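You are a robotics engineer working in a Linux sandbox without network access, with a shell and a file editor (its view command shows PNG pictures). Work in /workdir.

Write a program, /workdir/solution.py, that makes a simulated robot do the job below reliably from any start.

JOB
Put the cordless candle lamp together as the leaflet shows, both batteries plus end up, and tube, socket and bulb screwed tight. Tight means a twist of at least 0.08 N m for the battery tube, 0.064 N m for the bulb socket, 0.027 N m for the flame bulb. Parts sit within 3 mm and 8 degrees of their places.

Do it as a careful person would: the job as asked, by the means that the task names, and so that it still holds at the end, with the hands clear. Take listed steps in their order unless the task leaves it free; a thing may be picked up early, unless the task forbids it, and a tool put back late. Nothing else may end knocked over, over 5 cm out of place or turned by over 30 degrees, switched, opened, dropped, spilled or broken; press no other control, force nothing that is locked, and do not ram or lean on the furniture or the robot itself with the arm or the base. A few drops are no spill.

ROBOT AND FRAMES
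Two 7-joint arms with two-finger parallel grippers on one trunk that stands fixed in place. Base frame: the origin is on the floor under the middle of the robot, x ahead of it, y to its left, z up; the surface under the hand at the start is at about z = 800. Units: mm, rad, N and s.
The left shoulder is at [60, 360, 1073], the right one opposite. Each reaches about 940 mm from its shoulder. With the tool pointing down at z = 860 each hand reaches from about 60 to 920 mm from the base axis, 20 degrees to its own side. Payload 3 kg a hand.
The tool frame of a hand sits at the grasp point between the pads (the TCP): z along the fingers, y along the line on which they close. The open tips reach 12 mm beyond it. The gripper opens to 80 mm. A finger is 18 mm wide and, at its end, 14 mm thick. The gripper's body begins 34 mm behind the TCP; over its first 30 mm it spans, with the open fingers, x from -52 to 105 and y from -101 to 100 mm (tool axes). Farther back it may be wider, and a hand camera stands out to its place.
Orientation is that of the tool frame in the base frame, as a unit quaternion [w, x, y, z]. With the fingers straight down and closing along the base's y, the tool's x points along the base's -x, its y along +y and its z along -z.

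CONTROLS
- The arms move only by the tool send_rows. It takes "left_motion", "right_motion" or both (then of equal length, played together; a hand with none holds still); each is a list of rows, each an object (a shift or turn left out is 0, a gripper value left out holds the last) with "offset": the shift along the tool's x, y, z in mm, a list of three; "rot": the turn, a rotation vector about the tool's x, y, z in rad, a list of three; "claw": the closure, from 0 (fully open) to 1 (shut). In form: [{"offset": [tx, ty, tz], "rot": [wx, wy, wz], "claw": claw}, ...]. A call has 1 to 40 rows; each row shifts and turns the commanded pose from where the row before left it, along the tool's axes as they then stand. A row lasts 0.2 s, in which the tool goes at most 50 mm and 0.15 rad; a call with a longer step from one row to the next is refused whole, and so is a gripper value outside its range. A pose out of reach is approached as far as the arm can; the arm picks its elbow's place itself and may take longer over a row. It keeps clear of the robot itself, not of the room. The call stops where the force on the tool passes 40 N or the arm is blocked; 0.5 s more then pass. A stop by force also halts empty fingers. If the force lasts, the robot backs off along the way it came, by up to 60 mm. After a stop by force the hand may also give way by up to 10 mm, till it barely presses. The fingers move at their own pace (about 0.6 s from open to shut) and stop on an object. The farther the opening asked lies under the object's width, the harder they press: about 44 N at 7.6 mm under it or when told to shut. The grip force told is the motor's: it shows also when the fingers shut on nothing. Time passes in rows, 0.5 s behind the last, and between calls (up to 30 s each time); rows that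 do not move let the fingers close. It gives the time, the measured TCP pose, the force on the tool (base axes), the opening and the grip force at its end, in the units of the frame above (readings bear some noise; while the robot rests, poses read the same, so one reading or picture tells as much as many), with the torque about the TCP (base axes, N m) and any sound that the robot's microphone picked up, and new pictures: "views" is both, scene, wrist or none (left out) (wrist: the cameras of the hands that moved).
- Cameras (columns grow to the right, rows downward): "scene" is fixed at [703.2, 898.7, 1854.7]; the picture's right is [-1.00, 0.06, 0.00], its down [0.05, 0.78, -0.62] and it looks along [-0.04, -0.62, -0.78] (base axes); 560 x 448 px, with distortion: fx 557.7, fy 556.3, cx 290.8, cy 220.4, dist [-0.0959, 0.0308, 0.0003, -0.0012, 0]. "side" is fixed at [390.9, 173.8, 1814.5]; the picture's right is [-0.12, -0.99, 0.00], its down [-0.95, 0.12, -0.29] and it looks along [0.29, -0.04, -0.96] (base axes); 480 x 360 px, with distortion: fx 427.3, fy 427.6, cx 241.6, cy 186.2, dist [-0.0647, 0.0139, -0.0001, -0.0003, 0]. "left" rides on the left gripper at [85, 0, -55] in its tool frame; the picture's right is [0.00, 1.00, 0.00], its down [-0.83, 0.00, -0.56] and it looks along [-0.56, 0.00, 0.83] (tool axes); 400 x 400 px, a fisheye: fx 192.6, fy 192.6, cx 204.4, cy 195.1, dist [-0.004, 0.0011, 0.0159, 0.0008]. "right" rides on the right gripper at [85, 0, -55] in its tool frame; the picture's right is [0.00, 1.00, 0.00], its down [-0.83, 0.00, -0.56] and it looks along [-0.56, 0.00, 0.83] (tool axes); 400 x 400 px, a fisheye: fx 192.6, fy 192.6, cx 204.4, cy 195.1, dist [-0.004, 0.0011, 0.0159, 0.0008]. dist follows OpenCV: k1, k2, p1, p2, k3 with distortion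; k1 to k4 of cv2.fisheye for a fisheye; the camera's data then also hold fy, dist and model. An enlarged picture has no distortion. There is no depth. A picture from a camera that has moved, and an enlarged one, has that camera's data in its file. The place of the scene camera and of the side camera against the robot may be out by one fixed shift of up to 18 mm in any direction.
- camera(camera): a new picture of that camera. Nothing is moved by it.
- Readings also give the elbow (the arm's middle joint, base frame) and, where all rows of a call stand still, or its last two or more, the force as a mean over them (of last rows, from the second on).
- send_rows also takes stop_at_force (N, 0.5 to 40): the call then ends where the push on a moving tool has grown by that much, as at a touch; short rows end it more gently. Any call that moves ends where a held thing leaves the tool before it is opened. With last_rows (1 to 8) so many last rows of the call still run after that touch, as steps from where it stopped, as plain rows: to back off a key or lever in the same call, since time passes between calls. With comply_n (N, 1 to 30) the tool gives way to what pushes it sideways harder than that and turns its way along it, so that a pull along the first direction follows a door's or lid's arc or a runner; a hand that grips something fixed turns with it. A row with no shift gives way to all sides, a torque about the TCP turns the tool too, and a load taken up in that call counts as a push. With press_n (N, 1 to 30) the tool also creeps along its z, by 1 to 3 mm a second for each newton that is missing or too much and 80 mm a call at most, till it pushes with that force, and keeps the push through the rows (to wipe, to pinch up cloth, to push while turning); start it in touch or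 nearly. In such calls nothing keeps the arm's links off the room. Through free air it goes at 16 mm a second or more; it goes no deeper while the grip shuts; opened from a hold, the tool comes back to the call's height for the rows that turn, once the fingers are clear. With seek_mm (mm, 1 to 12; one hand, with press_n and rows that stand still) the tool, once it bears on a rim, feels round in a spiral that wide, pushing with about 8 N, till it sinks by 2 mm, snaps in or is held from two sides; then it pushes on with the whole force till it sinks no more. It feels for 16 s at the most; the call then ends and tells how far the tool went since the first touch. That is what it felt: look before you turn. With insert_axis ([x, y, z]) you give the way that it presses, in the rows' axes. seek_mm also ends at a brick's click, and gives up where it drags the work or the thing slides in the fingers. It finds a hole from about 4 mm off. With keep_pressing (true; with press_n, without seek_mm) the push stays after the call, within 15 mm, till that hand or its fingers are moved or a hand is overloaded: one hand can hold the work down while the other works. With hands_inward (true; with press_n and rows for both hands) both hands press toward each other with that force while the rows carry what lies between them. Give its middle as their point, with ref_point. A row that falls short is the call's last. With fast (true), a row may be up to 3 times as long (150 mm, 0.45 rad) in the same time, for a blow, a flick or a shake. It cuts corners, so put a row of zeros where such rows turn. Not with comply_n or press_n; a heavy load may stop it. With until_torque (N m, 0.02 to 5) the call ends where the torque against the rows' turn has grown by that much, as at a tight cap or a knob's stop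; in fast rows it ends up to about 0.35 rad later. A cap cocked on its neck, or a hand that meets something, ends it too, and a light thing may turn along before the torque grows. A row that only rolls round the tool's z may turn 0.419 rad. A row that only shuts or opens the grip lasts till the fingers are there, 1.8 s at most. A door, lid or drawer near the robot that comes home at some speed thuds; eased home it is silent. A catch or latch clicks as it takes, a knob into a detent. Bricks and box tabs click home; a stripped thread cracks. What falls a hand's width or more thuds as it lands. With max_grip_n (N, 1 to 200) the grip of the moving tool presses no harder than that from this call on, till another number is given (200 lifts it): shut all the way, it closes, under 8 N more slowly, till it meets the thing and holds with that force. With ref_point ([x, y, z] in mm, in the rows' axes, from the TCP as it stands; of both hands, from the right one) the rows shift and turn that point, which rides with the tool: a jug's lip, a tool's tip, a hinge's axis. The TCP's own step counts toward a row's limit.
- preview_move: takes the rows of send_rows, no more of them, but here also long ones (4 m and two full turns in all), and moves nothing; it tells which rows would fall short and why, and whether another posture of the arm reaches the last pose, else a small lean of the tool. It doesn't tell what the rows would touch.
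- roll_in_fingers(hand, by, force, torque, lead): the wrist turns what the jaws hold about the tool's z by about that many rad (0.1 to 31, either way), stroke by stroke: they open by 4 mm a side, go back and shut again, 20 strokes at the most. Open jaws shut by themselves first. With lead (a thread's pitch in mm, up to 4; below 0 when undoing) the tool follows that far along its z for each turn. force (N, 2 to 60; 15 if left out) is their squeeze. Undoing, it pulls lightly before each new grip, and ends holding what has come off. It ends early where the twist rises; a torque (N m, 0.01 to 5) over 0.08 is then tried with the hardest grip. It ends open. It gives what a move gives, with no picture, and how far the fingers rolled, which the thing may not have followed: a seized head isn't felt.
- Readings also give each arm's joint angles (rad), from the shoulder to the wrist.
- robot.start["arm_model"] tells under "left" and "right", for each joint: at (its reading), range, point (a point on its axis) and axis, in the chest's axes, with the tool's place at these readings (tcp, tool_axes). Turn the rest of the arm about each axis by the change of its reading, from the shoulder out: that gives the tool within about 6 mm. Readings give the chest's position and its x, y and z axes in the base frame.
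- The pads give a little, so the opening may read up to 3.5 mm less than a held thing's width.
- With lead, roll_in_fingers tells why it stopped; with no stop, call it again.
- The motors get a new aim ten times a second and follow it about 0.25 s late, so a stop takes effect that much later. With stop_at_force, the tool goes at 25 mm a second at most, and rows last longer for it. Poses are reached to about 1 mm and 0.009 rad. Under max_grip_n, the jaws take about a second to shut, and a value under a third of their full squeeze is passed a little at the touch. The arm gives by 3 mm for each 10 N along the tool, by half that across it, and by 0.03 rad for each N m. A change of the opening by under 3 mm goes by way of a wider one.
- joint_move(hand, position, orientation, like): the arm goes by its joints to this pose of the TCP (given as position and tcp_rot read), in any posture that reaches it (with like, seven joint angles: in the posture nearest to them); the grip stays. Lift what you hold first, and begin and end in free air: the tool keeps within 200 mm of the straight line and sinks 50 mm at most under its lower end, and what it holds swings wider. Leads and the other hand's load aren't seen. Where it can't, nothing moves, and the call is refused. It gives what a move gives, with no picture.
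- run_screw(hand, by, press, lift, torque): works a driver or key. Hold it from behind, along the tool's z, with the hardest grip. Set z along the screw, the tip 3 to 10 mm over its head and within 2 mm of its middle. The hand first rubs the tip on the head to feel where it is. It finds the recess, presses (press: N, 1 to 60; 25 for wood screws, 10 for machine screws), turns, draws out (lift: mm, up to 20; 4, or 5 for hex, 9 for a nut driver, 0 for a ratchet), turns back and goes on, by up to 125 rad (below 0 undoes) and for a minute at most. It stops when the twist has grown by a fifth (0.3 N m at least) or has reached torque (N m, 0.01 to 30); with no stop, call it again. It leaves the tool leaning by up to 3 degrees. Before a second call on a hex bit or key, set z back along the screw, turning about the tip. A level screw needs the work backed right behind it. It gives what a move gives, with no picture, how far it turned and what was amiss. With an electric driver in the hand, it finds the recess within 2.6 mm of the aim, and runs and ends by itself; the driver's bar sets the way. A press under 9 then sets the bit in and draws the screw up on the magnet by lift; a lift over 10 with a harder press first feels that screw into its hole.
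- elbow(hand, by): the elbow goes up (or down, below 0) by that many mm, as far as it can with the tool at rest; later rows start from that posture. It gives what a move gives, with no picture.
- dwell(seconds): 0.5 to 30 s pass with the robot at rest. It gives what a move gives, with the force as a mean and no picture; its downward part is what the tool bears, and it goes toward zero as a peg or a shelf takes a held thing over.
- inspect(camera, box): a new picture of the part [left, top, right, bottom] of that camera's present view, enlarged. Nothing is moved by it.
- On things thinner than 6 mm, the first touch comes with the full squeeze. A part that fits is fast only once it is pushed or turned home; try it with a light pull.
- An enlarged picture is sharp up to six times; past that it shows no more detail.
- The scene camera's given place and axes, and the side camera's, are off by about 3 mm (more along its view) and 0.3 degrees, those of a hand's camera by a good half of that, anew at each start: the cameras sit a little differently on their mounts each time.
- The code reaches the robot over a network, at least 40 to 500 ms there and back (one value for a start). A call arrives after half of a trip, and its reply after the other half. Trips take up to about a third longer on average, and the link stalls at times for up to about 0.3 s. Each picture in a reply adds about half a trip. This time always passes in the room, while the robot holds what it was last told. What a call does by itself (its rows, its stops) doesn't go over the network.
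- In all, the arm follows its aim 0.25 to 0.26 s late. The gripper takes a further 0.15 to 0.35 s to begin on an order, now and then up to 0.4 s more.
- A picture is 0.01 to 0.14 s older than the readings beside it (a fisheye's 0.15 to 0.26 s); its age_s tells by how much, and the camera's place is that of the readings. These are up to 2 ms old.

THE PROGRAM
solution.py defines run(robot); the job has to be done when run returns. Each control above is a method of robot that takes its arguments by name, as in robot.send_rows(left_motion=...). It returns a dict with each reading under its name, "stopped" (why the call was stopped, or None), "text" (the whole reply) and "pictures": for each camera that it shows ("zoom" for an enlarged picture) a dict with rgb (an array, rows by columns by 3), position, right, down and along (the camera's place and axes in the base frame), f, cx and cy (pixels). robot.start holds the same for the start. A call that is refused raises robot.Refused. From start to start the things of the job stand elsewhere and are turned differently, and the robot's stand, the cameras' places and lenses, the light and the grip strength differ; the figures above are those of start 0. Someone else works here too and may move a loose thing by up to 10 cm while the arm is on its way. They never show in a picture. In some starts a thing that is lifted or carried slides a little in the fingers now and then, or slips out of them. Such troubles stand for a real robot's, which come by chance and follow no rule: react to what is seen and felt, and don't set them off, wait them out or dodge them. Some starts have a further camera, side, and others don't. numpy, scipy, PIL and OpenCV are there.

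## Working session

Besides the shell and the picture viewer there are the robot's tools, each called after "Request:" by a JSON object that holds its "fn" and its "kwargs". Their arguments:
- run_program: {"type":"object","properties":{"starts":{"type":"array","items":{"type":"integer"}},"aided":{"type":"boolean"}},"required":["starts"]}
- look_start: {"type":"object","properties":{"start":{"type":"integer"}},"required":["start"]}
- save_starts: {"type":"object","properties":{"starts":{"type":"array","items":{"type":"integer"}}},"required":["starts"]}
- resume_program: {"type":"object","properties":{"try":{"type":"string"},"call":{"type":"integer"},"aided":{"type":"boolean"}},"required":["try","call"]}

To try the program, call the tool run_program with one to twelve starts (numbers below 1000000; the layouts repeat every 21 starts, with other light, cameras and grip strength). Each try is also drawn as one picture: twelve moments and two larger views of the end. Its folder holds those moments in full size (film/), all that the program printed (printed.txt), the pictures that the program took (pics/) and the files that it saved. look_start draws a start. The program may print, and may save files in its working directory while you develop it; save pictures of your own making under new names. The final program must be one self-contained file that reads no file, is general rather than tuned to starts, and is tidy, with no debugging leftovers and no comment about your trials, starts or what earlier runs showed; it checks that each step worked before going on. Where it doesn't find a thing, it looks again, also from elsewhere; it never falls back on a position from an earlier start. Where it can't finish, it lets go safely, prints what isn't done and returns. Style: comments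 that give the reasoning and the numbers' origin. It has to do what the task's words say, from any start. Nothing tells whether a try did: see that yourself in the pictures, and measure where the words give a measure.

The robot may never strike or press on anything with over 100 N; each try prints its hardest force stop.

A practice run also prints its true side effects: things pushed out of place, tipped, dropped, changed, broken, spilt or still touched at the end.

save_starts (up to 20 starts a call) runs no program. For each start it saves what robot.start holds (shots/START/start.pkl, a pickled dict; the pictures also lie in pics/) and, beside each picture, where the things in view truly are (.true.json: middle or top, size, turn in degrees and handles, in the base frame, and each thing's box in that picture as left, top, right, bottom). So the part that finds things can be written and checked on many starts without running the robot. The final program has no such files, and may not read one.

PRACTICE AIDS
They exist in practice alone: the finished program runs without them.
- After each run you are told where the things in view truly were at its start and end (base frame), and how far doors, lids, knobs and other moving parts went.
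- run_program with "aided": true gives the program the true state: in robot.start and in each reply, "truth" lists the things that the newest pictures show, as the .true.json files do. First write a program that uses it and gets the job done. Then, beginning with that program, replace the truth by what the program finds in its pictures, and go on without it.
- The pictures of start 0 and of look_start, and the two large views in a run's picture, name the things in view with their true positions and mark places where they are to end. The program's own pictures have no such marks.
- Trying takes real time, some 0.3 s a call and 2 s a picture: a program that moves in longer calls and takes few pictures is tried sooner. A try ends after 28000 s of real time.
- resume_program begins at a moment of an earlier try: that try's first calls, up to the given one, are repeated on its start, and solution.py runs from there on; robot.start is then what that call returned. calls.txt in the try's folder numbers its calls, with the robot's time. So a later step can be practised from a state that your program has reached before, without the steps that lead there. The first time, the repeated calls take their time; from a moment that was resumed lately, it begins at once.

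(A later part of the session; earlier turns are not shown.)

```bash
cd /workdir; cat src/1_vision.py
```

```text
# ---------------------------------------------------------------------------------------------
# Pictures
# ---------------------------------------------------------------------------------------------

CAMERA_PLACE = np.array([85.0, 0.0, -55.0])     # in the tool frame, from the task
CAMERA_AXES = unit(np.array([[0.0, 1.0, 0.0], [-0.8268, 0.0, -0.5625], [-0.5625, 0.0, 0.8268]]))

# Each colour is a short line in the plane (log red/green, log blue/green), with a width. The
# plane's origin is the sideboard's blue, which takes out the camera's cast and the light; the
# lines were read off pixels of the parts themselves.
HUES = ((BLUE, (-0.03, 0.02), (0.03, -0.03), 0.07), (CYAN, (-0.30, 0.06), (-0.80, 0.15), 0.10),
        (GREY, (0.15, -0.17), (0.28, -0.38), 0.07), (BRASS, (0.36, -0.62), (0.50, -1.25), 0.06),
        (WOOD, (0.47, -0.58), (0.52, -0.64), 0.05), (AMBER, (0.57, -0.90), (0.62, -1.40), 0.05),
        (GREEN, (-0.30, -0.80), (-0.10, -0.50), 0.13), (GREEN, (-0.25, -0.75), (0.10, -0.70), 0.10),
        (RED, (1.20, -0.25), (2.40, -0.25), 0.25))
HUE_STEP, HUE_LIMIT = 0.02, 2.6


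def hue_chart():
    """The colour of each cell of that plane: the nearest line's, counted in its widths."""
    steps = span(HUE_LIMIT, HUE_STEP)
    cells = grid(steps, steps)
    distances = []
    for _, start, end, width in HUES:
        along = np.subtract(end, start)
        share = np.clip((cells - start) @ along / (along @ along), 0, 1)
        distances.append(np.linalg.norm(cells - start - np.outer(share, along), axis=1) / width)
    chart = np.array([hue[0] for hue in HUES], np.uint8)[np.argmin(distances, 0)]
    return np.where(np.min(distances, 0) < 3, chart, 0).astype(np.uint8).reshape(len(steps), -1)


HUE_CHART = hue_chart()


def table_colour(picture):
    """The median of the clearly blue pixels; the sideboard is the only large blue thing."""
    pixels = picture["rgb"].reshape(-1, 3) + 4.0
    blue = pixels[(pixels[:, 2] > 1.3 * pixels[:, 0]) & (pixels[:, 2] > 30)]
    if len(blue) < 0.03 * len(pixels):
        raise Trouble("the sideboard is not in view")
    return np.median(blue, axis=0)


class View:
    """A picture of a hand's camera, with the pose that the tool had when it was taken."""

    def __init__(self, picture, opening, offset=np.zeros(3), mount_error=np.zeros(3), balance=None):
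        self.picture = picture
        self.rgb = picture["rgb"].astype(np.float32)
        self.size = np.array(self.rgb.shape[1::-1])
        self.axes = np.array([picture["right"], picture["down"], picture["along"]], float)
        # The given place is the tool's pose with the nominal mount, but for a steady offset from
        # the arm's own readings; so it tells that pose too.
        self.tool_rotation = Rotation.from_matrix(self.axes.T @ CAMERA_AXES).as_matrix()
        self.tool_position = picture["position"] + offset - self.tool_rotation @ CAMERA_PLACE
        self.eye = self.tool_position + self.tool_rotation @ (CAMERA_PLACE + mount_error)
        self.centre = np.array([picture["cx"], picture["cy"]]) - 0.5    # pixels count from their middles here
        self.focal = np.array([picture["f"], picture.get("fy", picture["f"])])
        self.lens = picture["dist"] if picture.get("model") == "fisheye" else None
        self.open = self.past_hand(opening)
        self.colours = None if balance is None else self.classify(balance)
        self.slopes = {}

    def bent(self, angle):
        """How far from the centre, in focal lengths, a ray at this angle to the axis lands."""
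        if self.lens is None:
            return np.tan(np.minimum(angle, 1.5))
        return angle * (1 + sum(k * np.minimum(angle, 1.3) ** (2 * n + 2) for n, k in enumerate(self.lens)))

    def project(self, points):
        local = (points - self.eye) @ self.axes.T
        off = np.maximum(np.hypot(local[..., 0], local[..., 1]), 1e-9)
        scale = self.bent(np.arctan2(off, local[..., 2])) / off
        return self.centre + self.focal * local[..., :2] * scale[..., None]

    def on_level(self, pixels, z):
        """Where the rays of these pixels meet the level plane at height z."""
        flat = (pixels - self.centre) / self.focal
        angles = np.linspace(0, 1.4, 600)
        angle = np.interp(np.linalg.norm(flat, axis=-1, keepdims=True), self.bent(angles), angles)
        rays = np.concatenate([unit(flat) * np.sin(angle), np.cos(angle)], -1) @ self.axes
        return self.eye + rays * (z - self.eye[2]) / np.minimum(rays[..., 2:], -1e-3)

    def pixel_size(self, point):
        pair = self.project(np.array([point, point + self.axes[0]]))
        return 1 / np.linalg.norm(pair[1] - pair[0])

    def read(self, image, points):
        """The pixels of an image of this view at these points in space, 0 outside it."""
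        pixels = np.round(self.project(points)).astype(int)
        inside = ((pixels >= 0) & (pixels < self.size)).all(-1)
        pixels = np.clip(pixels, 0, self.size - 1)
        return image[pixels[..., 1], pixels[..., 0]] * inside

    def fill(self, image, points, value):
        """Paint the convex outline of some points."""
        pixels = np.clip(self.project(points), -4000, 4000)
        cv2.fillConvexPoly(image, cv2.convexHull(np.round(16 * pixels).astype(np.int32)), int(value), shift=4)

    def paint(self, image, part, value=None, swell=0.0):
        """Paint a part stretch by stretch, far end first, in its colours or with one value."""
        outline = part.kind.outline
        eye_height = (self.eye - part.base) @ part.axis
        stretches = sorted(zip(outline, outline[1:]), key=lambda ends: -abs(ends[0][0] + ends[1][0] - 2 * eye_height))
        for low, high in stretches:
            ends = np.vstack([part.circle(height, radius + swell) for height, radius, _ in (low, high)])
            self.fill(image, ends, high[2] if value is None else value)
        if value is None and part.kind.bore and not 0 < eye_height < part.kind.height:
            self.fill(image, part.circle(np.clip(eye_height, 0, part.kind.height), part.kind.bore), ANY)

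    def past_hand(self, opening):
        """The mask of the pixels that show the room, not the hand or the lens's black rim."""
        mask = np.ones(self.rgb.shape[:2], np.uint8)
        palm = [(22, 22, y, y + 20, -35, -35) for y in range(-110, 110, 20)]
        for box in [*finger_boxes(opening), *palm]:
            corners = grid(box[:2], box[2:4], box[4:])
            if box in palm:
                corners = np.vstack([corners, corners + (0, 0, -45)])
            self.fill(mask, self.tool_position + corners @ self.tool_rotation.T, 0)
        if self.lens is not None:
            mask[cv2.blur(self.rgb.max(2), (3, 3)) < 8] = 0
        return cv2.erode(mask, np.ones((3, 3), np.uint8))

    def hide(self, parts):
        """Leave out the pixels that these parts cover."""
        for part in parts:
            self.paint(self.open, part, 0, swell=1.5)

    def classify(self, balance):
        logs = np.log((cv2.GaussianBlur(self.rgb, (0, 0), 0.6) + 4) / balance)
        cells = np.clip((logs - logs[..., 1:2] + HUE_LIMIT) / HUE_STEP + 0.5, 0, len(HUE_CHART) - 1).astype(int)
        return HUE_CHART[cells[..., 0], cells[..., 2]]

    def edge_strength(self, points, directions, blur):
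        """From 0 to 1, how clear an edge runs along these directions at the points (any number
        of sets of them). A step of 12 grey levels counts half, so faint edges have their say."""
        blur = round(max(blur, 1.0), 1)
        if blur not in self.slopes:
            smooth = cv2.GaussianBlur(self.rgb, (0, 0), blur)
            across, down = (cv2.Sobel(smooth, cv2.CV_32F, x, 1 - x, scale=2.5 * blur / 8) for x in (1, 0))
            self.slopes[blur] = np.dstack([(across ** 2).mean(2), (across * down).mean(2), (down ** 2).mean(2)])
        pixels = self.project(points).astype(np.float32)
        middle = points[len(points) // 2]
        x, y = unit(self.project(middle + 0.1 * directions) - self.project(middle)).T
        xx, xy, yy = np.moveaxis(cv2.remap(self.slopes[blur], pixels, None, cv2.INTER_LINEAR), -1, 0)
        crossing = np.maximum(xx * y * y - 2 * xy * x * y + yy * x * x, 0)
        step = np.maximum(np.sqrt(crossing) - np.sqrt(np.maximum(xx + yy - crossing, 0)), 0)
        return step / (step + 12)


def edges_of(part, view, others=()):
    """Points and directions of the rims and flanks that the view sees of a part."""
    points, directions = [], []
    to_eye = view.eye - part.base
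    eye_height, sides = to_eye @ part.axis, part.sides(to_eye)
    eye_distance = max(np.linalg.norm(view.eye - part.at(eye_height)), 1e-3)
    for height, radius in part.kind.rims:
        angles = np.linspace(0, 2 * np.pi, int(np.clip(4 * radius, 16, 90)), endpoint=False)
        points.append(part.at(height) + radius * spokes(angles, sides))
        directions.append(spokes(angles + np.pi / 2, sides))
    # The line of sight grazes each stretch at some angle round the axis. Between the stretches the
    # contour runs round the part, which is all there is of it when the bulb is seen end on.
    levels, radii, _ = np.transpose(part.kind.outline)
    slopes = np.diff(radii) / np.diff(levels)
    grazing = np.arccos(np.clip((radii[1:] + slopes * (eye_height - levels[1:])) / eye_distance, -1, 1))
    for n, side in itertools.product(range(len(slopes)), (-1, 1)):
        heights, spoke = np.arange(levels[n] + 1, levels[n + 1], 2.0), spokes(side * grazing[n], sides)
        if np.sin(grazing[n]) > 0.3:
            points.append(part.at(heights) + np.outer(part.kind.radius(heights), spoke))
            directions.append(np.tile(unit(part.axis + slopes[n] * spoke), (len(heights), 1)))
        if n and part.kind is BULB:
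            angles = side * np.arange(*np.sort(grazing[n - 1:n + 1]), 1.5 / radii[n])[1:]
            points.append(part.at(levels[n]) + radii[n] * spokes(angles, sides))
            directions.append(spokes(angles + np.pi / 2, sides))
    points, directions = np.vstack(points), np.vstack(directions)
    sight_lines = points + np.multiply.outer(np.geomspace(0.7, 150, 70), unit(view.eye - points))
    seen = view.read(view.open, points) > 0
    for body in (part, *others):
        seen &= ~body.blocks(sight_lines).any(0)
    return points[seen], directions[seen]


def align(view, edges, reach, finest=0.2, doubt=0.003):
    """Fit a model to the picture's edges by searching grids that get ever finer.

    edges(values) gives the model's points and directions, and how each value moves the points.
    Each value is searched as far as its reach; a little doubt for each mm keeps those near zero
    that the picture does not tell. Returns the values and the mean edge strength.
    """
    reach = np.array(reach, float)
    values = np.zeros(len(reach))
    while True:
        points, directions, motions = edges(values)
        if len(points) < 12:
            return values, 0.0
        step = max(reach.max() / (12 if len(reach) < 3 else 6), finest / 2)
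        trials = grid(*(span(one, step) for one in reach))
        blur = max(0.8 * step, finest) / view.pixel_size(points.mean(0))
        scores = view.edge_strength(points + np.tensordot(trials, motions, 1), directions, blur).mean(1)
        best = np.argmax(scores - doubt * np.linalg.norm(values + trials, axis=1))
        values = values + trials[best]
        if step <= finest / 2:
            return values, scores[best]
        reach = np.minimum(reach, 2 * step)


def fit(view, part, shifts, reach, swing=None, others=(), above=-np.inf):
    """Shift a part along some directions till its edges above some z fit best. With swing, as
    (axis, height of the pivot on the part, greatest angle), it is turned as well."""
    normal, height, angle = swing or (UP, 0.0, 0.0)
    lever = max(height, part.kind.widest)       # turns the angle into mm at the lower end

    def moved(values):
        return part.swung(normal * values[-1] / lever, part.at(height)).shifted(values[:-1] @ shifts)

    def edges(values):
        trial = moved(values if swing else np.append(values, 0.0))
        points, along = edges_of(trial, view, others)
        points, along = points[points[:, 2] > above], along[points[:, 2] > above]
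        swinging = [np.cross(normal, points - trial.at(height)) / lever] if swing else []
        return points, along, np.array([*sliding(points, shifts), *swinging])

    values, strength = align(view, edges, [reach] * len(shifts) + [angle * lever] * bool(swing))
    return moved(values if swing else np.append(values, 0.0)), strength


def sliding(points, directions):
    return np.array([np.tile(direction, (len(points), 1)) for direction in directions])


def cap_strength(view, battery):
    """How clearly the rim and the nub of a battery's plus end show; it has 1 mm of play in the tube."""
    angles = np.arange(24) * np.pi / 12
    points = np.vstack([battery.at(height) + radius * heading(angles) for height, radius in battery.kind.rims[-2:]])
    along = np.tile(heading(angles + np.pi / 2), (2, 1))
    return align(view, lambda shift: (points + shift, along, sliding(points, np.eye(3))), (1.5, 1.5, 2))[1]


def find_mount_error(view):
    """How far the camera sits from its nominal place, from the pads of the fully open hand.

    The lines are the pad's sharp borders in the tool frame, as the mean of many cameras has them.
    """
    lines = np.array([[(8.3, 50.1, -4.5), (8.3, 50.1, 6)], [(8.3, 41.5, 9.9), (8.3, 48.5, 9.9)],
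                      [(7, 48.4, -6), (-7, 48.4, -6)], [(-8.3, 41.5, -6), (-8.3, 47, -6)],
                      [(-8.3, 40, -5), (-8.3, 40, -1)]])
    lines = np.vstack([lines, lines * (1, -1, 1)]) @ view.tool_rotation.T
    points = view.tool_position + np.linspace(lines[:, 0], lines[:, 1], 8).reshape(-1, 3)
    directions = np.tile(unit(lines[:, 1] - lines[:, 0]), (8, 1))
    axes = view.tool_rotation.T
    return align(view, lambda error: (points - error @ axes, directions, -sliding(points, axes)), (6, 6, 6), 0.1, 0.0)


def likeness(part, view):
    """How well the picture's colours bear a part out, and how much of it the view could show.

    The first is the share of its outline that has the right colour (a geometric mean, so that
    each of its colours has to be there), less the share of a 3 mm band around it that has the
    part's mark too: a patch of something larger is not the part.
    """
    corners = view.project(np.vstack([part.circle(height, part.kind.widest + 3, 8) for height in (0, part.kind.height)]))
    low, high = np.clip([corners.min(0) - 2, corners.max(0) + 3], 0, view.size).astype(int)
    shown = view.read(view.open, part.skin).mean()
    if shown < 0.15 or (high - low).min() < 3:
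        return 0.0, 0.0
    window = np.s_[low[1]:high[1], low[0]:high[0]]
    canvas = np.zeros_like(view.open)
    view.paint(canvas, part)
    expected, colours, seen = canvas[window], view.colours[window], view.open[window] > 0
    width = 2 * int(np.clip(3 / view.pixel_size(part.middle), 2, 12)) + 1
    band = (cv2.dilate(expected, np.ones((width, width), np.uint8)) > 0) & (expected == 0) & seen
    hits, weights = [0.01], [1e-9]
    for colour in set(np.unique(expected[seen])) - {0, ANY}:
        patch = colours[(expected == colour) & seen]
        hits.append(max(np.mean(patch & colour > 0), 0.01))
        weights.append(np.sqrt(len(patch)))
    spill = np.mean(colours[band] == part.kind.mark[0]) if band.any() else 0.0
    return np.exp(np.average(np.log(hits), weights=weights)) - spill, shown


def patches(view, colour, z):
    """Middles and areas of the picture's patches of one colour, taken to lie at height z."""
    mask = ((view.colours == colour) & (view.open > 0)).astype(np.uint8)
    mask = cv2.morphologyEx(mask, cv2.MORPH_CLOSE, np.ones((3, 3), np.uint8))
    _, _, stats, middles = cv2.connectedComponentsWithStats(mask)
    for pixels, middle in zip(stats[1:, cv2.CC_STAT_AREA], middles[1:]):
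        if pixels >= 6:
            point = view.on_level(middle, z)
            yield point, pixels * view.pixel_size(point) ** 2
```

```bash
cd /workdir; cat src/2_room.py
```

```text
# ---------------------------------------------------------------------------------------------
# What stands where
# ---------------------------------------------------------------------------------------------

CELL = 2.0                                      # of the map of the table
MAP_X, MAP_Y = np.arange(400, 1150, CELL), np.arange(-800, 900, CELL)    # more than the arms reach
LEAFLET_WIDTH, LEAFLET_DEPTH = 420.0, 195.0     # an A3 sheet on an easel, measured
LEAFLET_PROFILE = ((0, 130, 145, LEAFLET_DEPTH), (3, 267, 267, 30))      # depth against height
BLOCK_HEIGHT = 20.0
OTHER_HEIGHT = 100.0                            # allowed for things of unknown shape
SPOTTED = 0.35                                  # least likeness of a part that counts as seen


class Room:
    """The sideboard's top and the things on it that have to stay as they are."""

    def __init__(self, views):
        self.cells = grid(MAP_X, MAP_Y, [TABLE]).reshape(len(MAP_X), len(MAP_Y), 3)
        seen = np.any([view.read(view.open, self.cells) for view in views], 0)
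        blue = self.coloured(views, BLUE, 0) > 0
        top = max(self.regions(blue, 10), key=np.sum, default=None)
        if top is None:
            raise Trouble("the sideboard's top is not in view")
        rows, columns = top.sum(1), top.sum(0)
        self.front, self.back = MAP_X[rows > 0.15 * rows.max()][[0, -1]]
        self.right, self.left = MAP_Y[columns > 0.15 * columns.max()][[0, -1]]
        self.leaflet = self.find_leaflet(seen * (2.0 * blue - 1))
        self.points = self.leaflet_points()
        self.boxes = []
        # What else hides the top from all sides over more than 50 mm is the foot, told by its
        # brass, or the wooden block, or some other thing.
        covered = seen & ~blue & self.holds(self.cells, 4)
        brass, wood = self.coloured(views, BRASS, 10), self.coloured(views, WOOD, BLOCK_HEIGHT)
        for region in self.regions(covered, 50):
            if brass[region].mean() < 0.4:
                outline = cv2.minAreaRect(self.cells[region][:, :2].astype(np.float32))
                self.add_box(outline, BLOCK_HEIGHT if wood[region].mean() > 0.4 else OTHER_HEIGHT)

    def coloured(self, views, colour, height):
        """For each cell, the share of the views with it in sight that show this colour there."""
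        points = self.cells + height * UP
        votes = sum(view.read(view.open * (view.colours == colour), points).astype(float) for view in views)
        return votes / np.maximum(sum(view.read(view.open, points) for view in views), 1)

    @staticmethod
    def regions(mask, least_width):
        disc = cv2.getStructuringElement(cv2.MORPH_ELLIPSE, (int(least_width / CELL) | 1,) * 2)
        count, labels = cv2.connectedComponents(cv2.morphologyEx(mask.astype(np.uint8), cv2.MORPH_OPEN, disc))
        return [labels == label for label in range(1, count)]

    def find_leaflet(self, blueness):
        """The middle of the sheet's lower edge and the level direction in which it leans away.

        That edge is a line of the sheet's width with bare top before it and beyond its ends. The right
        end has the say, since the sheet hides some of the top beyond its left end from the lookouts.
        """
        offsets = span(LEAFLET_WIDTH / 2 + 30, CELL)
        offsets = grid(offsets, offsets).reshape(len(offsets), -1, 2)
        best = (0.6, None)
        for angle in span(0.8, 0.02):
            away = heading(angle)
            depth, leftward = offsets @ away[:2], offsets @ (-away[1], away[0])
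            outside = np.abs(leftward) - LEAFLET_WIDTH / 2
            before = (depth < 0) & (depth > -12) & (outside < 0)
            behind = (depth > 0) & (depth < 12) & (outside < 0)
            beyond = ((depth > 0) & (depth < 12) & (outside > 0) & (outside < 24)) * np.where(leftward < 0, 4, 1)
            pattern = 0.4 * before / before.sum() - 0.4 * behind / behind.sum() + 0.2 * beyond / beyond.sum()
            scores = cv2.filter2D(blueness, -1, pattern) * (self.cells[..., 0] < self.back - 100)
            if scores.max() > best[0]:
                best = (scores.max(), (self.cells.reshape(-1, 3)[scores.argmax()], away))
        return best[1]

    def leaflet_points(self):
        if self.leaflet is None:
            return np.zeros((0, 3))
        middle, away = self.leaflet
        depth, along, height = grid(np.arange(0, LEAFLET_DEPTH, 6), span(LEAFLET_WIDTH / 2 + 3, 14), [0]).T
        height = np.interp(depth, *LEAFLET_PROFILE)
        ends = np.abs(along) > LEAFLET_WIDTH / 2
        sheet = middle + np.outer(depth, away) + np.outer(along, np.cross(UP, away)) + np.outer(height, UP)
        flanks = (sheet[ends] - np.multiply.outer(np.arange(14, 270, 14), UP)[:, None]).reshape(-1, 3)
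        return np.vstack([sheet, flanks[flanks[:, 2] > TABLE]])

    def add_box(self, outline, height):
        (x, y), size, degrees = outline
        middle, half, axes = np.array([x, y, TABLE]), np.add(size, 2) / 2, turn(np.radians(degrees) * UP)
        local = grid(span(half[0], 10), span(half[1], 10), np.arange(height, 0, -14))
        outer = (np.abs(local[:, :2]) > half - 1).any(1) | (local[:, 2] == height)
        self.points = np.vstack([self.points, middle + local[outer] @ axes.T])
        self.boxes.append((middle, half, axes))

    def holds(self, points, margin=0.0):
        """Whether these points lie over the bare top, with a margin to its edges and to what
        stands on it. Behind the leaflet does not count."""
        x, y = points[..., 0], points[..., 1]
        inside = np.min([x - self.front, self.back - x, y - self.right, self.left - y], 0) > margin
        if self.leaflet is not None:
            middle, away = self.leaflet
            beside = np.abs((points - middle) @ np.cross(UP, away)) - LEAFLET_WIDTH / 2
            inside &= np.maximum(beside, (middle - points) @ away) > margin
        for middle, half, axes in self.boxes:
            inside &= (np.abs((points - middle) @ axes[:, :2]) - half).max(-1) > margin
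        return inside

    def hide_leaflet(self, view):
        """Leave out the sheet's pixels: its drawings have the colours of the parts."""
        if self.leaflet is not None:
            middle, away = self.leaflet
            top = LEAFLET_PROFILE[0][1] * away + LEAFLET_PROFILE[1][1] * UP
            corners = grid(span(LEAFLET_WIDTH / 2, 21), np.linspace(0, 1, 9))
            corners = (middle + np.outer(corners[:, 0], np.cross(UP, away)) + np.outer(corners[:, 1], top)).reshape(-1, 9, 3)
            for row, column in itertools.product(range(len(corners) - 1), range(8)):
                view.fill(view.open, corners[row:row + 2, column:column + 2].reshape(-1, 3), 0)


def backing(part, views):
    """The part's likeness over the views, each counting by how much of it they could show."""
    scores, shown = np.transpose([likeness(part, view) for view in views])
    return scores @ shown / max(shown.sum(), 0.6)


def settle(part, views):
    """Move a guess about on the table till the views back it best."""
    score = backing(part, views)
    for step in (6.0, 3.0, 1.5):
        for _ in range(4):
            trials = [part.shifted(step * heading(quarter * np.pi / 2)) for quarter in range(4)]
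            if not part.upright:
                trials += [part.swung(way * step / part.kind.height * UP, part.middle) for way in (-1.5, 1.5)]
            scores = [backing(trial, views) for trial in trials]
            if max(scores) <= score:
                break
            score, part = max(scores), trials[np.argmax(scores)]
    return score, part


def apart(one, other):
    """Whether two parts could both be where they are thought to be."""
    return not (one.contains(other.at(np.linspace(1, other.kind.height - 1, 9)), other.kind.radius(5)).any()
                or other.contains(one.at(np.linspace(1, one.kind.height - 1, 9)), one.kind.radius(5)).any())


def spot(models, views, room, others):
    """The best backed pose, with its score, for a part that is none of the others. The models are
    the ways in which it may stand or lie; each is put with its mark on every patch of that colour."""
    kind = models[0].kind
    colour, height = kind.mark
    places = []
    for view in views:
        for point, area in patches(view, colour, models[0].at(height)[2]):
            if area > 0.25 * kind.widest ** 2 and room.holds(point, -10):
                if all(np.linalg.norm(point - place) > 5 for place in places):
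                    places.append(point)

    def possible(part):     # what shows beyond the front edge is on the floor
        return part.middle[0] > room.front - 3 and all(apart(part, other) for other in others)

    guesses = filter(possible, (model.shifted(place - model.at(height)) for place in places for model in models))
    guesses = sorted(guesses, key=lambda guess: -backing(guess, views))
    found = [settle(guess, views) for guess in guesses[:3 if len(models) == 1 else 6]]
    return max((pair for pair in found if possible(pair[1])), key=lambda pair: pair[0], default=(0.0, None))


def find(kind, views, room, others):
    """A part of this kind, or None. One that has slipped out of the fingers may have toppled, unless it
    is flat; so it is also tried lying, if under two thirds of its outline bear it out standing. How the
    socket rests shows only from close by; till then it is taken to stand."""
    options = [spot([standing(kind, 0, 0)], views, room, others)]
    if options[0][0] < 0.65 and kind.topples:
        options.append(spot([lying(kind, 0, 0, angle) for angle in np.arange(16) * np.pi / 8], views, room, others))
    score, part = max(options, key=lambda pair: pair[0])
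    if score < SPOTTED:
        return None
    return standing(kind, *part.middle[:2]) if kind is SOCKET else part
```

```bash
cd /workdir; cat src/3_hand.py
```

```text
# ---------------------------------------------------------------------------------------------
# The hand's shape and the arm's reach
# ---------------------------------------------------------------------------------------------
# A pose is six numbers: the TCP, the tool's lean from straight down as a level rotation vector,
# and its yaw. The yaw is not wrapped, so it also tells which way round the wrist is wound.

PAD = 3.0           # the grooves in the pads cross this far beyond the TCP
FULL_OPEN = 80.0
# As (x, x, y, y, z, z) in the tool frame, from the task and side views of a hand: the palm, the
# box on its back, the camera, the camera's bracket, the wrist and the lug on the wrist.
HAND_BOXES = ((-21, 21, -103, 103, -130, -34), (-54, -21, -19, 19, -86, -43), (74, 111, -24, 24, -86, -48),
              (21, 80, -24, 24, -102, -68), (-45, 45, -45, 45, -300, -103), (-62, 0, -92, 0, -160, -110))
UPPER_ARM, FOREARM = 326.6, 392.8       # from the joints' places in the arm model
WRIST_DROP, WRIST_OFFSET = 207.0, 88.0
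FOREARM_KINK = 0.21                     # between the forearm's joint axis and its line
FOREARM_RADIUS, FOREARM_BULGE = 60.0, 78.0      # the wrist's housing stands out to one side
WIND = (-1.75, 3.3)                     # the last joint's range, less a third of a rad at each end


def finger_boxes(opening):
    """Tip and shank of both fingers, in the same form."""
    inner = opening / 2
    return [(-x, x, *sorted((side * (inner + near), side * (inner + far))), back, front)
            for side in (-1, 1) for x, near, far, back, front in ((10, 0, 15, -7, 12), (13, 8, 27, -36, -7))]


def rotation_of(poses):
    poses = np.asarray(poses)
    return turn(poses[..., [3, 4, 5]] * (1, 1, 0)) @ turn(poses[..., [3, 4, 5]] * UP) * (-1, 1, -1)


def poses_for(point, local, yaws, tilts):
    """Poses with these yaws, tilted about the tool's y, that put a point of the tool on `point`."""
    yaws, tilts = np.broadcast_arrays(yaws, tilts)
    poses = np.stack([0 * yaws, 0 * yaws, 0 * yaws, tilts * np.sin(yaws), -tilts * np.cos(yaws), yaws], -1)
    poses[..., :3] = point - rotation_of(poses) @ local
    return poses


def by_ends(held):
    return abs(held.axis[1]) > 0.95


def tilt_of(held, like=None):
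    """The tilt of the tool with which a part in the fingers stands upright, or lies like another."""
    tilt = 0.0 if by_ends(held) else np.arctan2(-held.axis[0], -held.axis[2])
    return tilt if like is None else tilt - np.sign(tilt) * np.arccos(like.axis[2])


def shifted(poses, shifts):
    return poses + shifts @ np.eye(3, 6)


def raised(poses, by):
    return shifted(poses, np.multiply.outer(by, UP))


def between(start, end, pace):
    """Poses from one to another; pace(gone, left) gives the length of each step. The steps also
    keep under the 0.15 rad that a row may turn."""
    length = max(np.linalg.norm(end[:3] - start[:3]), 1e-6)
    angle = np.linalg.norm(end[3:5] - start[3:5]) + abs(end[5] - start[5])
    longest = 0.135 * length / max(angle, 1e-9)
    gone = [0.0]
    while gone[-1] < length:
        gone.append(min(gone[-1] + min(pace(gone[-1], length - gone[-1]), longest), length))
    return start + np.outer(np.array(gone[1:]) / length, end - start)


def line(start, end):
    """A straight way that starts gently and ends in short rows, which are met more exactly."""
    return between(start, end, lambda gone, left: min(45, 8 + gone, 1 + 0.6 * left))


class Reach:
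    """What poses an arm can take, by a plain model with the elbow up."""

    def __init__(self, shoulder, sign):
        self.shoulder = shoulder
        self.sign = sign        # the arms mirror each other: +1 right, -1 left

    def wrist(self, poses):
        tool = rotation_of(poses)[..., 2]
        flange = poses[..., :3] - WRIST_DROP * tool
        return flange - WRIST_OFFSET * square_to(flange - self.shoulder, tool)

    def spare(self, poses):
        """How much farther the arm could stretch."""
        return UPPER_ARM + FOREARM - np.linalg.norm(self.wrist(poses) - self.shoulder, axis=-1)

    def forearm(self, poses):
        """Unit vectors along the forearm and square to it, downward."""
        line = self.wrist(poses) - self.shoulder
        length = np.linalg.norm(line, axis=-1, keepdims=True)
        cosine = (length ** 2 + FOREARM ** 2 - UPPER_ARM ** 2) / (2 * length * FOREARM)
        dip = np.arccos(np.clip(cosine, -1, 1)) + FOREARM_KINK
        along = np.cos(dip) * line / length + np.sin(dip) * square_to(-UP, line / length)
        return along, square_to(-line, along)

    def wind(self, poses):
        """How far the last joint is wound; screwing a part on lowers the yaw."""
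        outward = square_to(self.forearm(poses)[0], rotation_of(poses)[..., 2])
        outward = np.einsum("...i,...ij->...j", outward, turn(poses[..., 3:] * (1, 1, 0)))
        return self.sign * (poses[..., 5] - np.arctan2(outward[..., 1], outward[..., 0]))

    def allows(self, poses, spare=4.0):
        """Also keeps the tool below the forearm's line or well beside it: the wrist bends little
        upward, and has to spin to get past that line."""
        along, below = self.forearm(poses)
        tool = rotation_of(poses)[..., 2]
        bend, swing = np.sum(tool * below, -1), np.abs(np.sum(tool * np.cross(along, below), -1))
        wind = self.wind(poses)
        return ((self.spare(poses) > spare) & ((bend > 0.06) | ((swing > 0.35) & (bend > -0.1)))
                & (wind > WIND[0] - 0.05) & (wind < WIND[1] + 0.05))

    def pulled_in(self, poses, spare=4.0):
        """The same poses, but drawn toward the shoulder where they are out of reach."""
        for _ in range(3):
            inward = unit((self.shoulder - poses[..., :3]) * (1, 1, 0))
            poses = shifted(poses, inward * np.maximum(spare - self.spare(poses), 0)[..., None])
        return poses

    def bearing(self, point):
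        return np.arctan2(point[1] - self.shoulder[1], point[0] - self.shoulder[0])

    def yaws(self, point, step=0.17):
        """The yaws that the hand can take over a point, from one end of its wind to the other."""
        return self.bearing(point) + self.sign * np.linspace(*WIND, int(np.ptp(WIND) / step) + 1)

    def yaws_along(self, part, skew=0.0):
        """Those yaws with which the fingers close across a lying part, or so much askew of that."""
        yaws = part.bearing + np.unique(grid(np.pi * np.arange(-3, 4), [-skew, skew]).sum(1).round(6))
        usable = self.yaws(part.base)
        return yaws[(yaws > usable.min()) & (yaws < usable.max())]

    def clearance(self, poses, opening, points, room, held=None):
        """For each pose, the least distance of the hand, the forearm and a held part from these
        points, from the wall and, but for the fingers, from the table."""
        poses = np.atleast_2d(poses)
        rotations, wrists = rotation_of(poses), self.wrist(poses)
        corners = np.vstack([grid(box[:2], box[2:4], box[4:]) for box in HAND_BOXES])
        corners = poses[:, None, :3] + corners @ rotations.transpose(0, 2, 1)
        bulges = unit(np.cross(self.forearm(poses)[0], rotations[..., 2]))
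        offsets = (points - wrists[:, None]).astype(np.float32)
        for way, ends in ((bulges, (0, FOREARM_BULGE)), (square_to(self.shoulder - wrists, bulges), (0, 300))):
            offsets -= np.clip(np.einsum("kni,ki->kn", offsets, way), *ends)[..., None] * way[:, None]
        forearm = np.minimum(np.linalg.norm(offsets, axis=-1).min(1, initial=np.inf),
                             wrists[:, 2] + FOREARM_BULGE * np.minimum(bulges[:, 2], 0) - TABLE)
        return np.min([room.back - corners[..., 0].max(1), corners[..., 2].min(1) - TABLE,
                       forearm - FOREARM_RADIUS, hand_gaps(poses, opening, points, held)], 0)


def hand_gaps(poses, opening, points, held=None):
    """For each pose, the least distance of these points from the hand and what it holds."""
    offsets = points - poses[:, None, :3]
    near = (np.linalg.norm(offsets, axis=-1) < 280).any(0)
    local = (offsets[:, near] @ rotation_of(poses)).astype(np.float32)
    gaps = []
    for box in np.array([*HAND_BOXES, *finger_boxes(opening)], np.float32):
        outside = np.maximum(np.maximum(box[::2] - local, local - box[1::2]), 0)
        gaps.append(np.sqrt(np.einsum("kni,kni->kn", outside, outside)))
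    if held is not None:
        height = (local - held.base) @ held.axis
        beside = np.linalg.norm(local - held.at(height), axis=-1) - held.kind.widest
        gaps.append(np.hypot(np.maximum(beside, 0), np.maximum(np.maximum(-height, height - held.kind.height), 0)))
    return np.min(gaps, axis=(0, 2), initial=100.0)


def lowest_point(pose, held):
    """How far the hand, with what it holds, reaches below the TCP."""
    points = [grid(box[:2], box[2:4], box[4:]) for box in (*HAND_BOXES, *finger_boxes(FULL_OPEN))]
    return -(np.vstack(points if held is None else [*points, held.skin]) @ rotation_of(pose)[2]).min()


class Arm:
    """One arm: its moves, its grip and its camera."""

    def __init__(self, robot, side):
        self.robot, self.side = robot, side
        start = robot.start
        shoulder = np.array(start["arm_model"][side]["point"][0]) @ start["chest axes"] + start["chest position"]
        self.reach = Reach(shoulder, 1 if side == "right" else -1)
        self.held = None            # the part in the fingers, in the tool frame
        self.shunned = []           # grips that have failed
        self.take_readings(start)
        self.aim = self.pose        # rows add to the commanded pose, which is not told
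        self.lens = start["pictures"][side]
        self.offset = self.pose[:3] - View(self.lens, self.opening).tool_position
        self.mount_error = self.balance = None

    def take_readings(self, reply):
        w, x, y, z = reply[f"{self.side}_tcp_rot"]
        rotation = Rotation.from_quat([x, y, z, w]).as_matrix()
        lean = unit(np.cross(-UP, rotation[:, 2])) * np.arccos(np.clip(-rotation[2, 2], -1, 1))
        across = turn(-lean) @ rotation[:, 1]
        self.pose = np.array([*reply[f"{self.side}_position"], *lean[:2], np.arctan2(-across[0], across[1])])
        joints = reply[f"{self.side}_joint angles"]
        self.pose[5] -= 2 * np.pi * np.round(self.reach.sign * (joints[6] + self.reach.wind(self.pose)) / (2 * np.pi))
        self.drift = abs(joints[2])     # the upper arm's roll, zero with the elbow up
        self.opening = reply[f"{self.side}_grip_width"]
        self.force = np.linalg.norm(reply[f"{self.side}_force"])

    def rows_to(self, poses):
        poses = np.vstack([self.aim, poses])
        rotations = rotation_of(poses)
        shifts = np.einsum("ni,nij->nj", np.diff(poses[:, :3], axis=0), rotations[:-1])
        turns = Rotation.from_matrix(rotations[:-1].transpose(0, 2, 1) @ rotations[1:]).as_rotvec()
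        return [{"offset": shift.tolist(), "rot": rot.tolist()} for shift, rot in zip(shifts, turns)]

    def send(self, rows, **options):
        reply = self.robot.send_rows(**{f"{self.side}_motion": rows}, **options)
        self.take_readings(reply)
        if self.held is not None and self.opening < 0.3 * self.held.kind.width:
            name, self.held, self.aim = self.held.kind.name, None, self.pose
            raise Trouble(f"the {name} left the fingers")
        return reply

    def can_follow(self, poses):
        """Ask the robot itself. A third of the poses tell as much as all."""
        poses = poses[::-1][::max(3, len(poses) // 39 + 1)][::-1]
        reply = self.robot.preview_move(**{f"{self.side}_motion": self.rows_to(poses)})
        return "row" not in str(reply.get(f"{self.side} hand would fall short"))

    def follow(self, poses, opening=None, **options):
        """Go through these poses, a row each. Returns the last reply."""
        for first in range(0, len(poses), 39):
            chunk = poses[first:first + 39]
            last = first + 39 >= len(poses)
            rows = self.rows_to(chunk) + [{}] * last
            if opening is not None:
                rows[0]["claw"] = 1 - opening / FULL_OPEN
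            reply = self.send(rows, **{name: value for name, value in options.items() if last or name != "views"})
            if reply["stopped"] or "press_n" in options:
                self.aim = self.pose
                break
            # A pose is met to about 1 mm. Within that, the reading and the sum of the rows are
            # both fair guesses of the commanded pose; beyond it, only the reading is.
            miss = self.pose - chunk[-1]
            astray = np.linalg.norm(miss[:3]) > 3 or np.abs(miss[3:]).max() > 0.015
            self.aim = chunk[-1] + miss * last * (1.0 if astray else 0.4)
        return reply

    def go(self, poses, **options):
        """Follow a way through free air, and make sure of its end. The heaviest part weighs 4 N."""
        goal, sinking = poses[-1], poses[0][2] < self.aim[2]
        for _ in range(3):
            reply = self.follow(poses, **options)
            if reply["stopped"] or self.force > 8 or (sinking and "leant on" in reply["text"]):
                raise Trouble(f"the {self.side} arm met something")
            miss = self.pose - goal
            if np.linalg.norm(miss[:3]) < 3 and np.abs(miss[3:]).max() < 0.015:
                return reply
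            if np.linalg.norm(miss[:3]) > 25:
                break
            poses = line(self.aim, goal)
        raise Trouble(f"the {self.side} arm fell {np.linalg.norm(miss[:3]):.0f} mm short")

    def move(self, goal, **options):
        return self.go(line(self.aim, goal), **options)

    def take_posture(self, joints):
        """Change to the posture nearest to these joint angles, with the tool ending where it is."""
        x, y, z, w = Rotation.from_matrix(rotation_of(self.pose)).as_quat().tolist()
        with suppress(self.robot.Refused):
            self.take_readings(self.robot.joint_move(hand=self.side, position=self.pose[:3].tolist(),
                                                     orientation=[w, x, y, z], like=joints))
            self.aim = self.pose

    def roll(self, yaw, pace=0.41, press=None, torque=None):
        """Turn the upright tool about its z, which rows may do by 0.419 rad. Tells whether the
        torque grew by so much."""
        count = max(int(np.ceil(abs(self.aim[5] - yaw) / pace)), 1)
        rows = [{"rot": [0, 0, (self.aim[5] - yaw) / count]}] * count
        if press is None:
            reply = self.send([{"offset": [0, 0, self.aim[2] - self.pose[2]]}, *rows, {}])
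        else:
            reply = self.send(rows + [{}], press_n=press, until_torque=torque)
        # A press leaves the commanded pose deeper than the real one, by 0.6 mm for each N.
        self.aim = self.pose if reply["stopped"] else raised(self.pose, -0.6 * (press or 0))
        return "torque" in (reply["stopped"] or "")

    def feel(self, goal, pace, force):
        """Go straight at `pace` mm a row till the push grows by `force`; tells if it did."""
        return bool(self.follow(between(self.aim, goal, lambda gone, left: pace), stop_at_force=force)["stopped"])

    def seek(self, direction):
        """Feel for an opening within 3 mm, pushing along a direction in the tool frame."""
        self.send([{}] * 2, press_n=6, seek_mm=3, insert_axis=direction.tolist())
        self.aim = self.pose

    def shut(self, force):
        self.send([{"claw": 1.0}], max_grip_n=force)

    def open(self, opening):
        self.held = None
        self.send([{"claw": 1 - min(opening, FULL_OPEN) / FULL_OPEN}], max_grip_n=200)

    def holding(self, pose=None):
        """The held part in the base frame."""
        pose = self.pose if pose is None else pose
        return self.held.carried(pose[:3], rotation_of(pose))

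    def calibrate(self, picture):
        error, strength = find_mount_error(View(picture, self.opening))
        if strength < 0.6:
            raise Trouble(f"the {self.side} camera does not show its fingers")
        self.mount_error, self.balance = error, table_colour(picture)

    def view(self, picture):
        return View(picture, self.opening, self.offset, self.mount_error, self.balance)

    def zoom(self, box):
        return self.view(self.robot.inspect(camera=self.side, box=box)["pictures"]["zoom"])

    def look_at(self, points, margin=10.0):
        """An enlarged picture with these points in it, and a margin in mm around them."""
        rotation = rotation_of(self.pose)
        right, down, along = CAMERA_AXES @ rotation.T
        place = self.pose[:3] + rotation @ CAMERA_PLACE
        wide = View({**self.lens, "position": place, "right": right, "down": down, "along": along}, self.opening)
        pixels = wide.project(points)
        side = np.ptp(pixels, axis=0).max() + 2 * margin / wide.pixel_size(points.mean(0))
        side = np.clip(side, wide.size[0] / 6, 0.6 * wide.size[0])      # sharp up to six times
        corner = np.clip((pixels.min(0) + pixels.max(0) - side) / 2, 0, wide.size - side)
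        return self.zoom([int(value) for value in (*corner, *(corner + side))])
```

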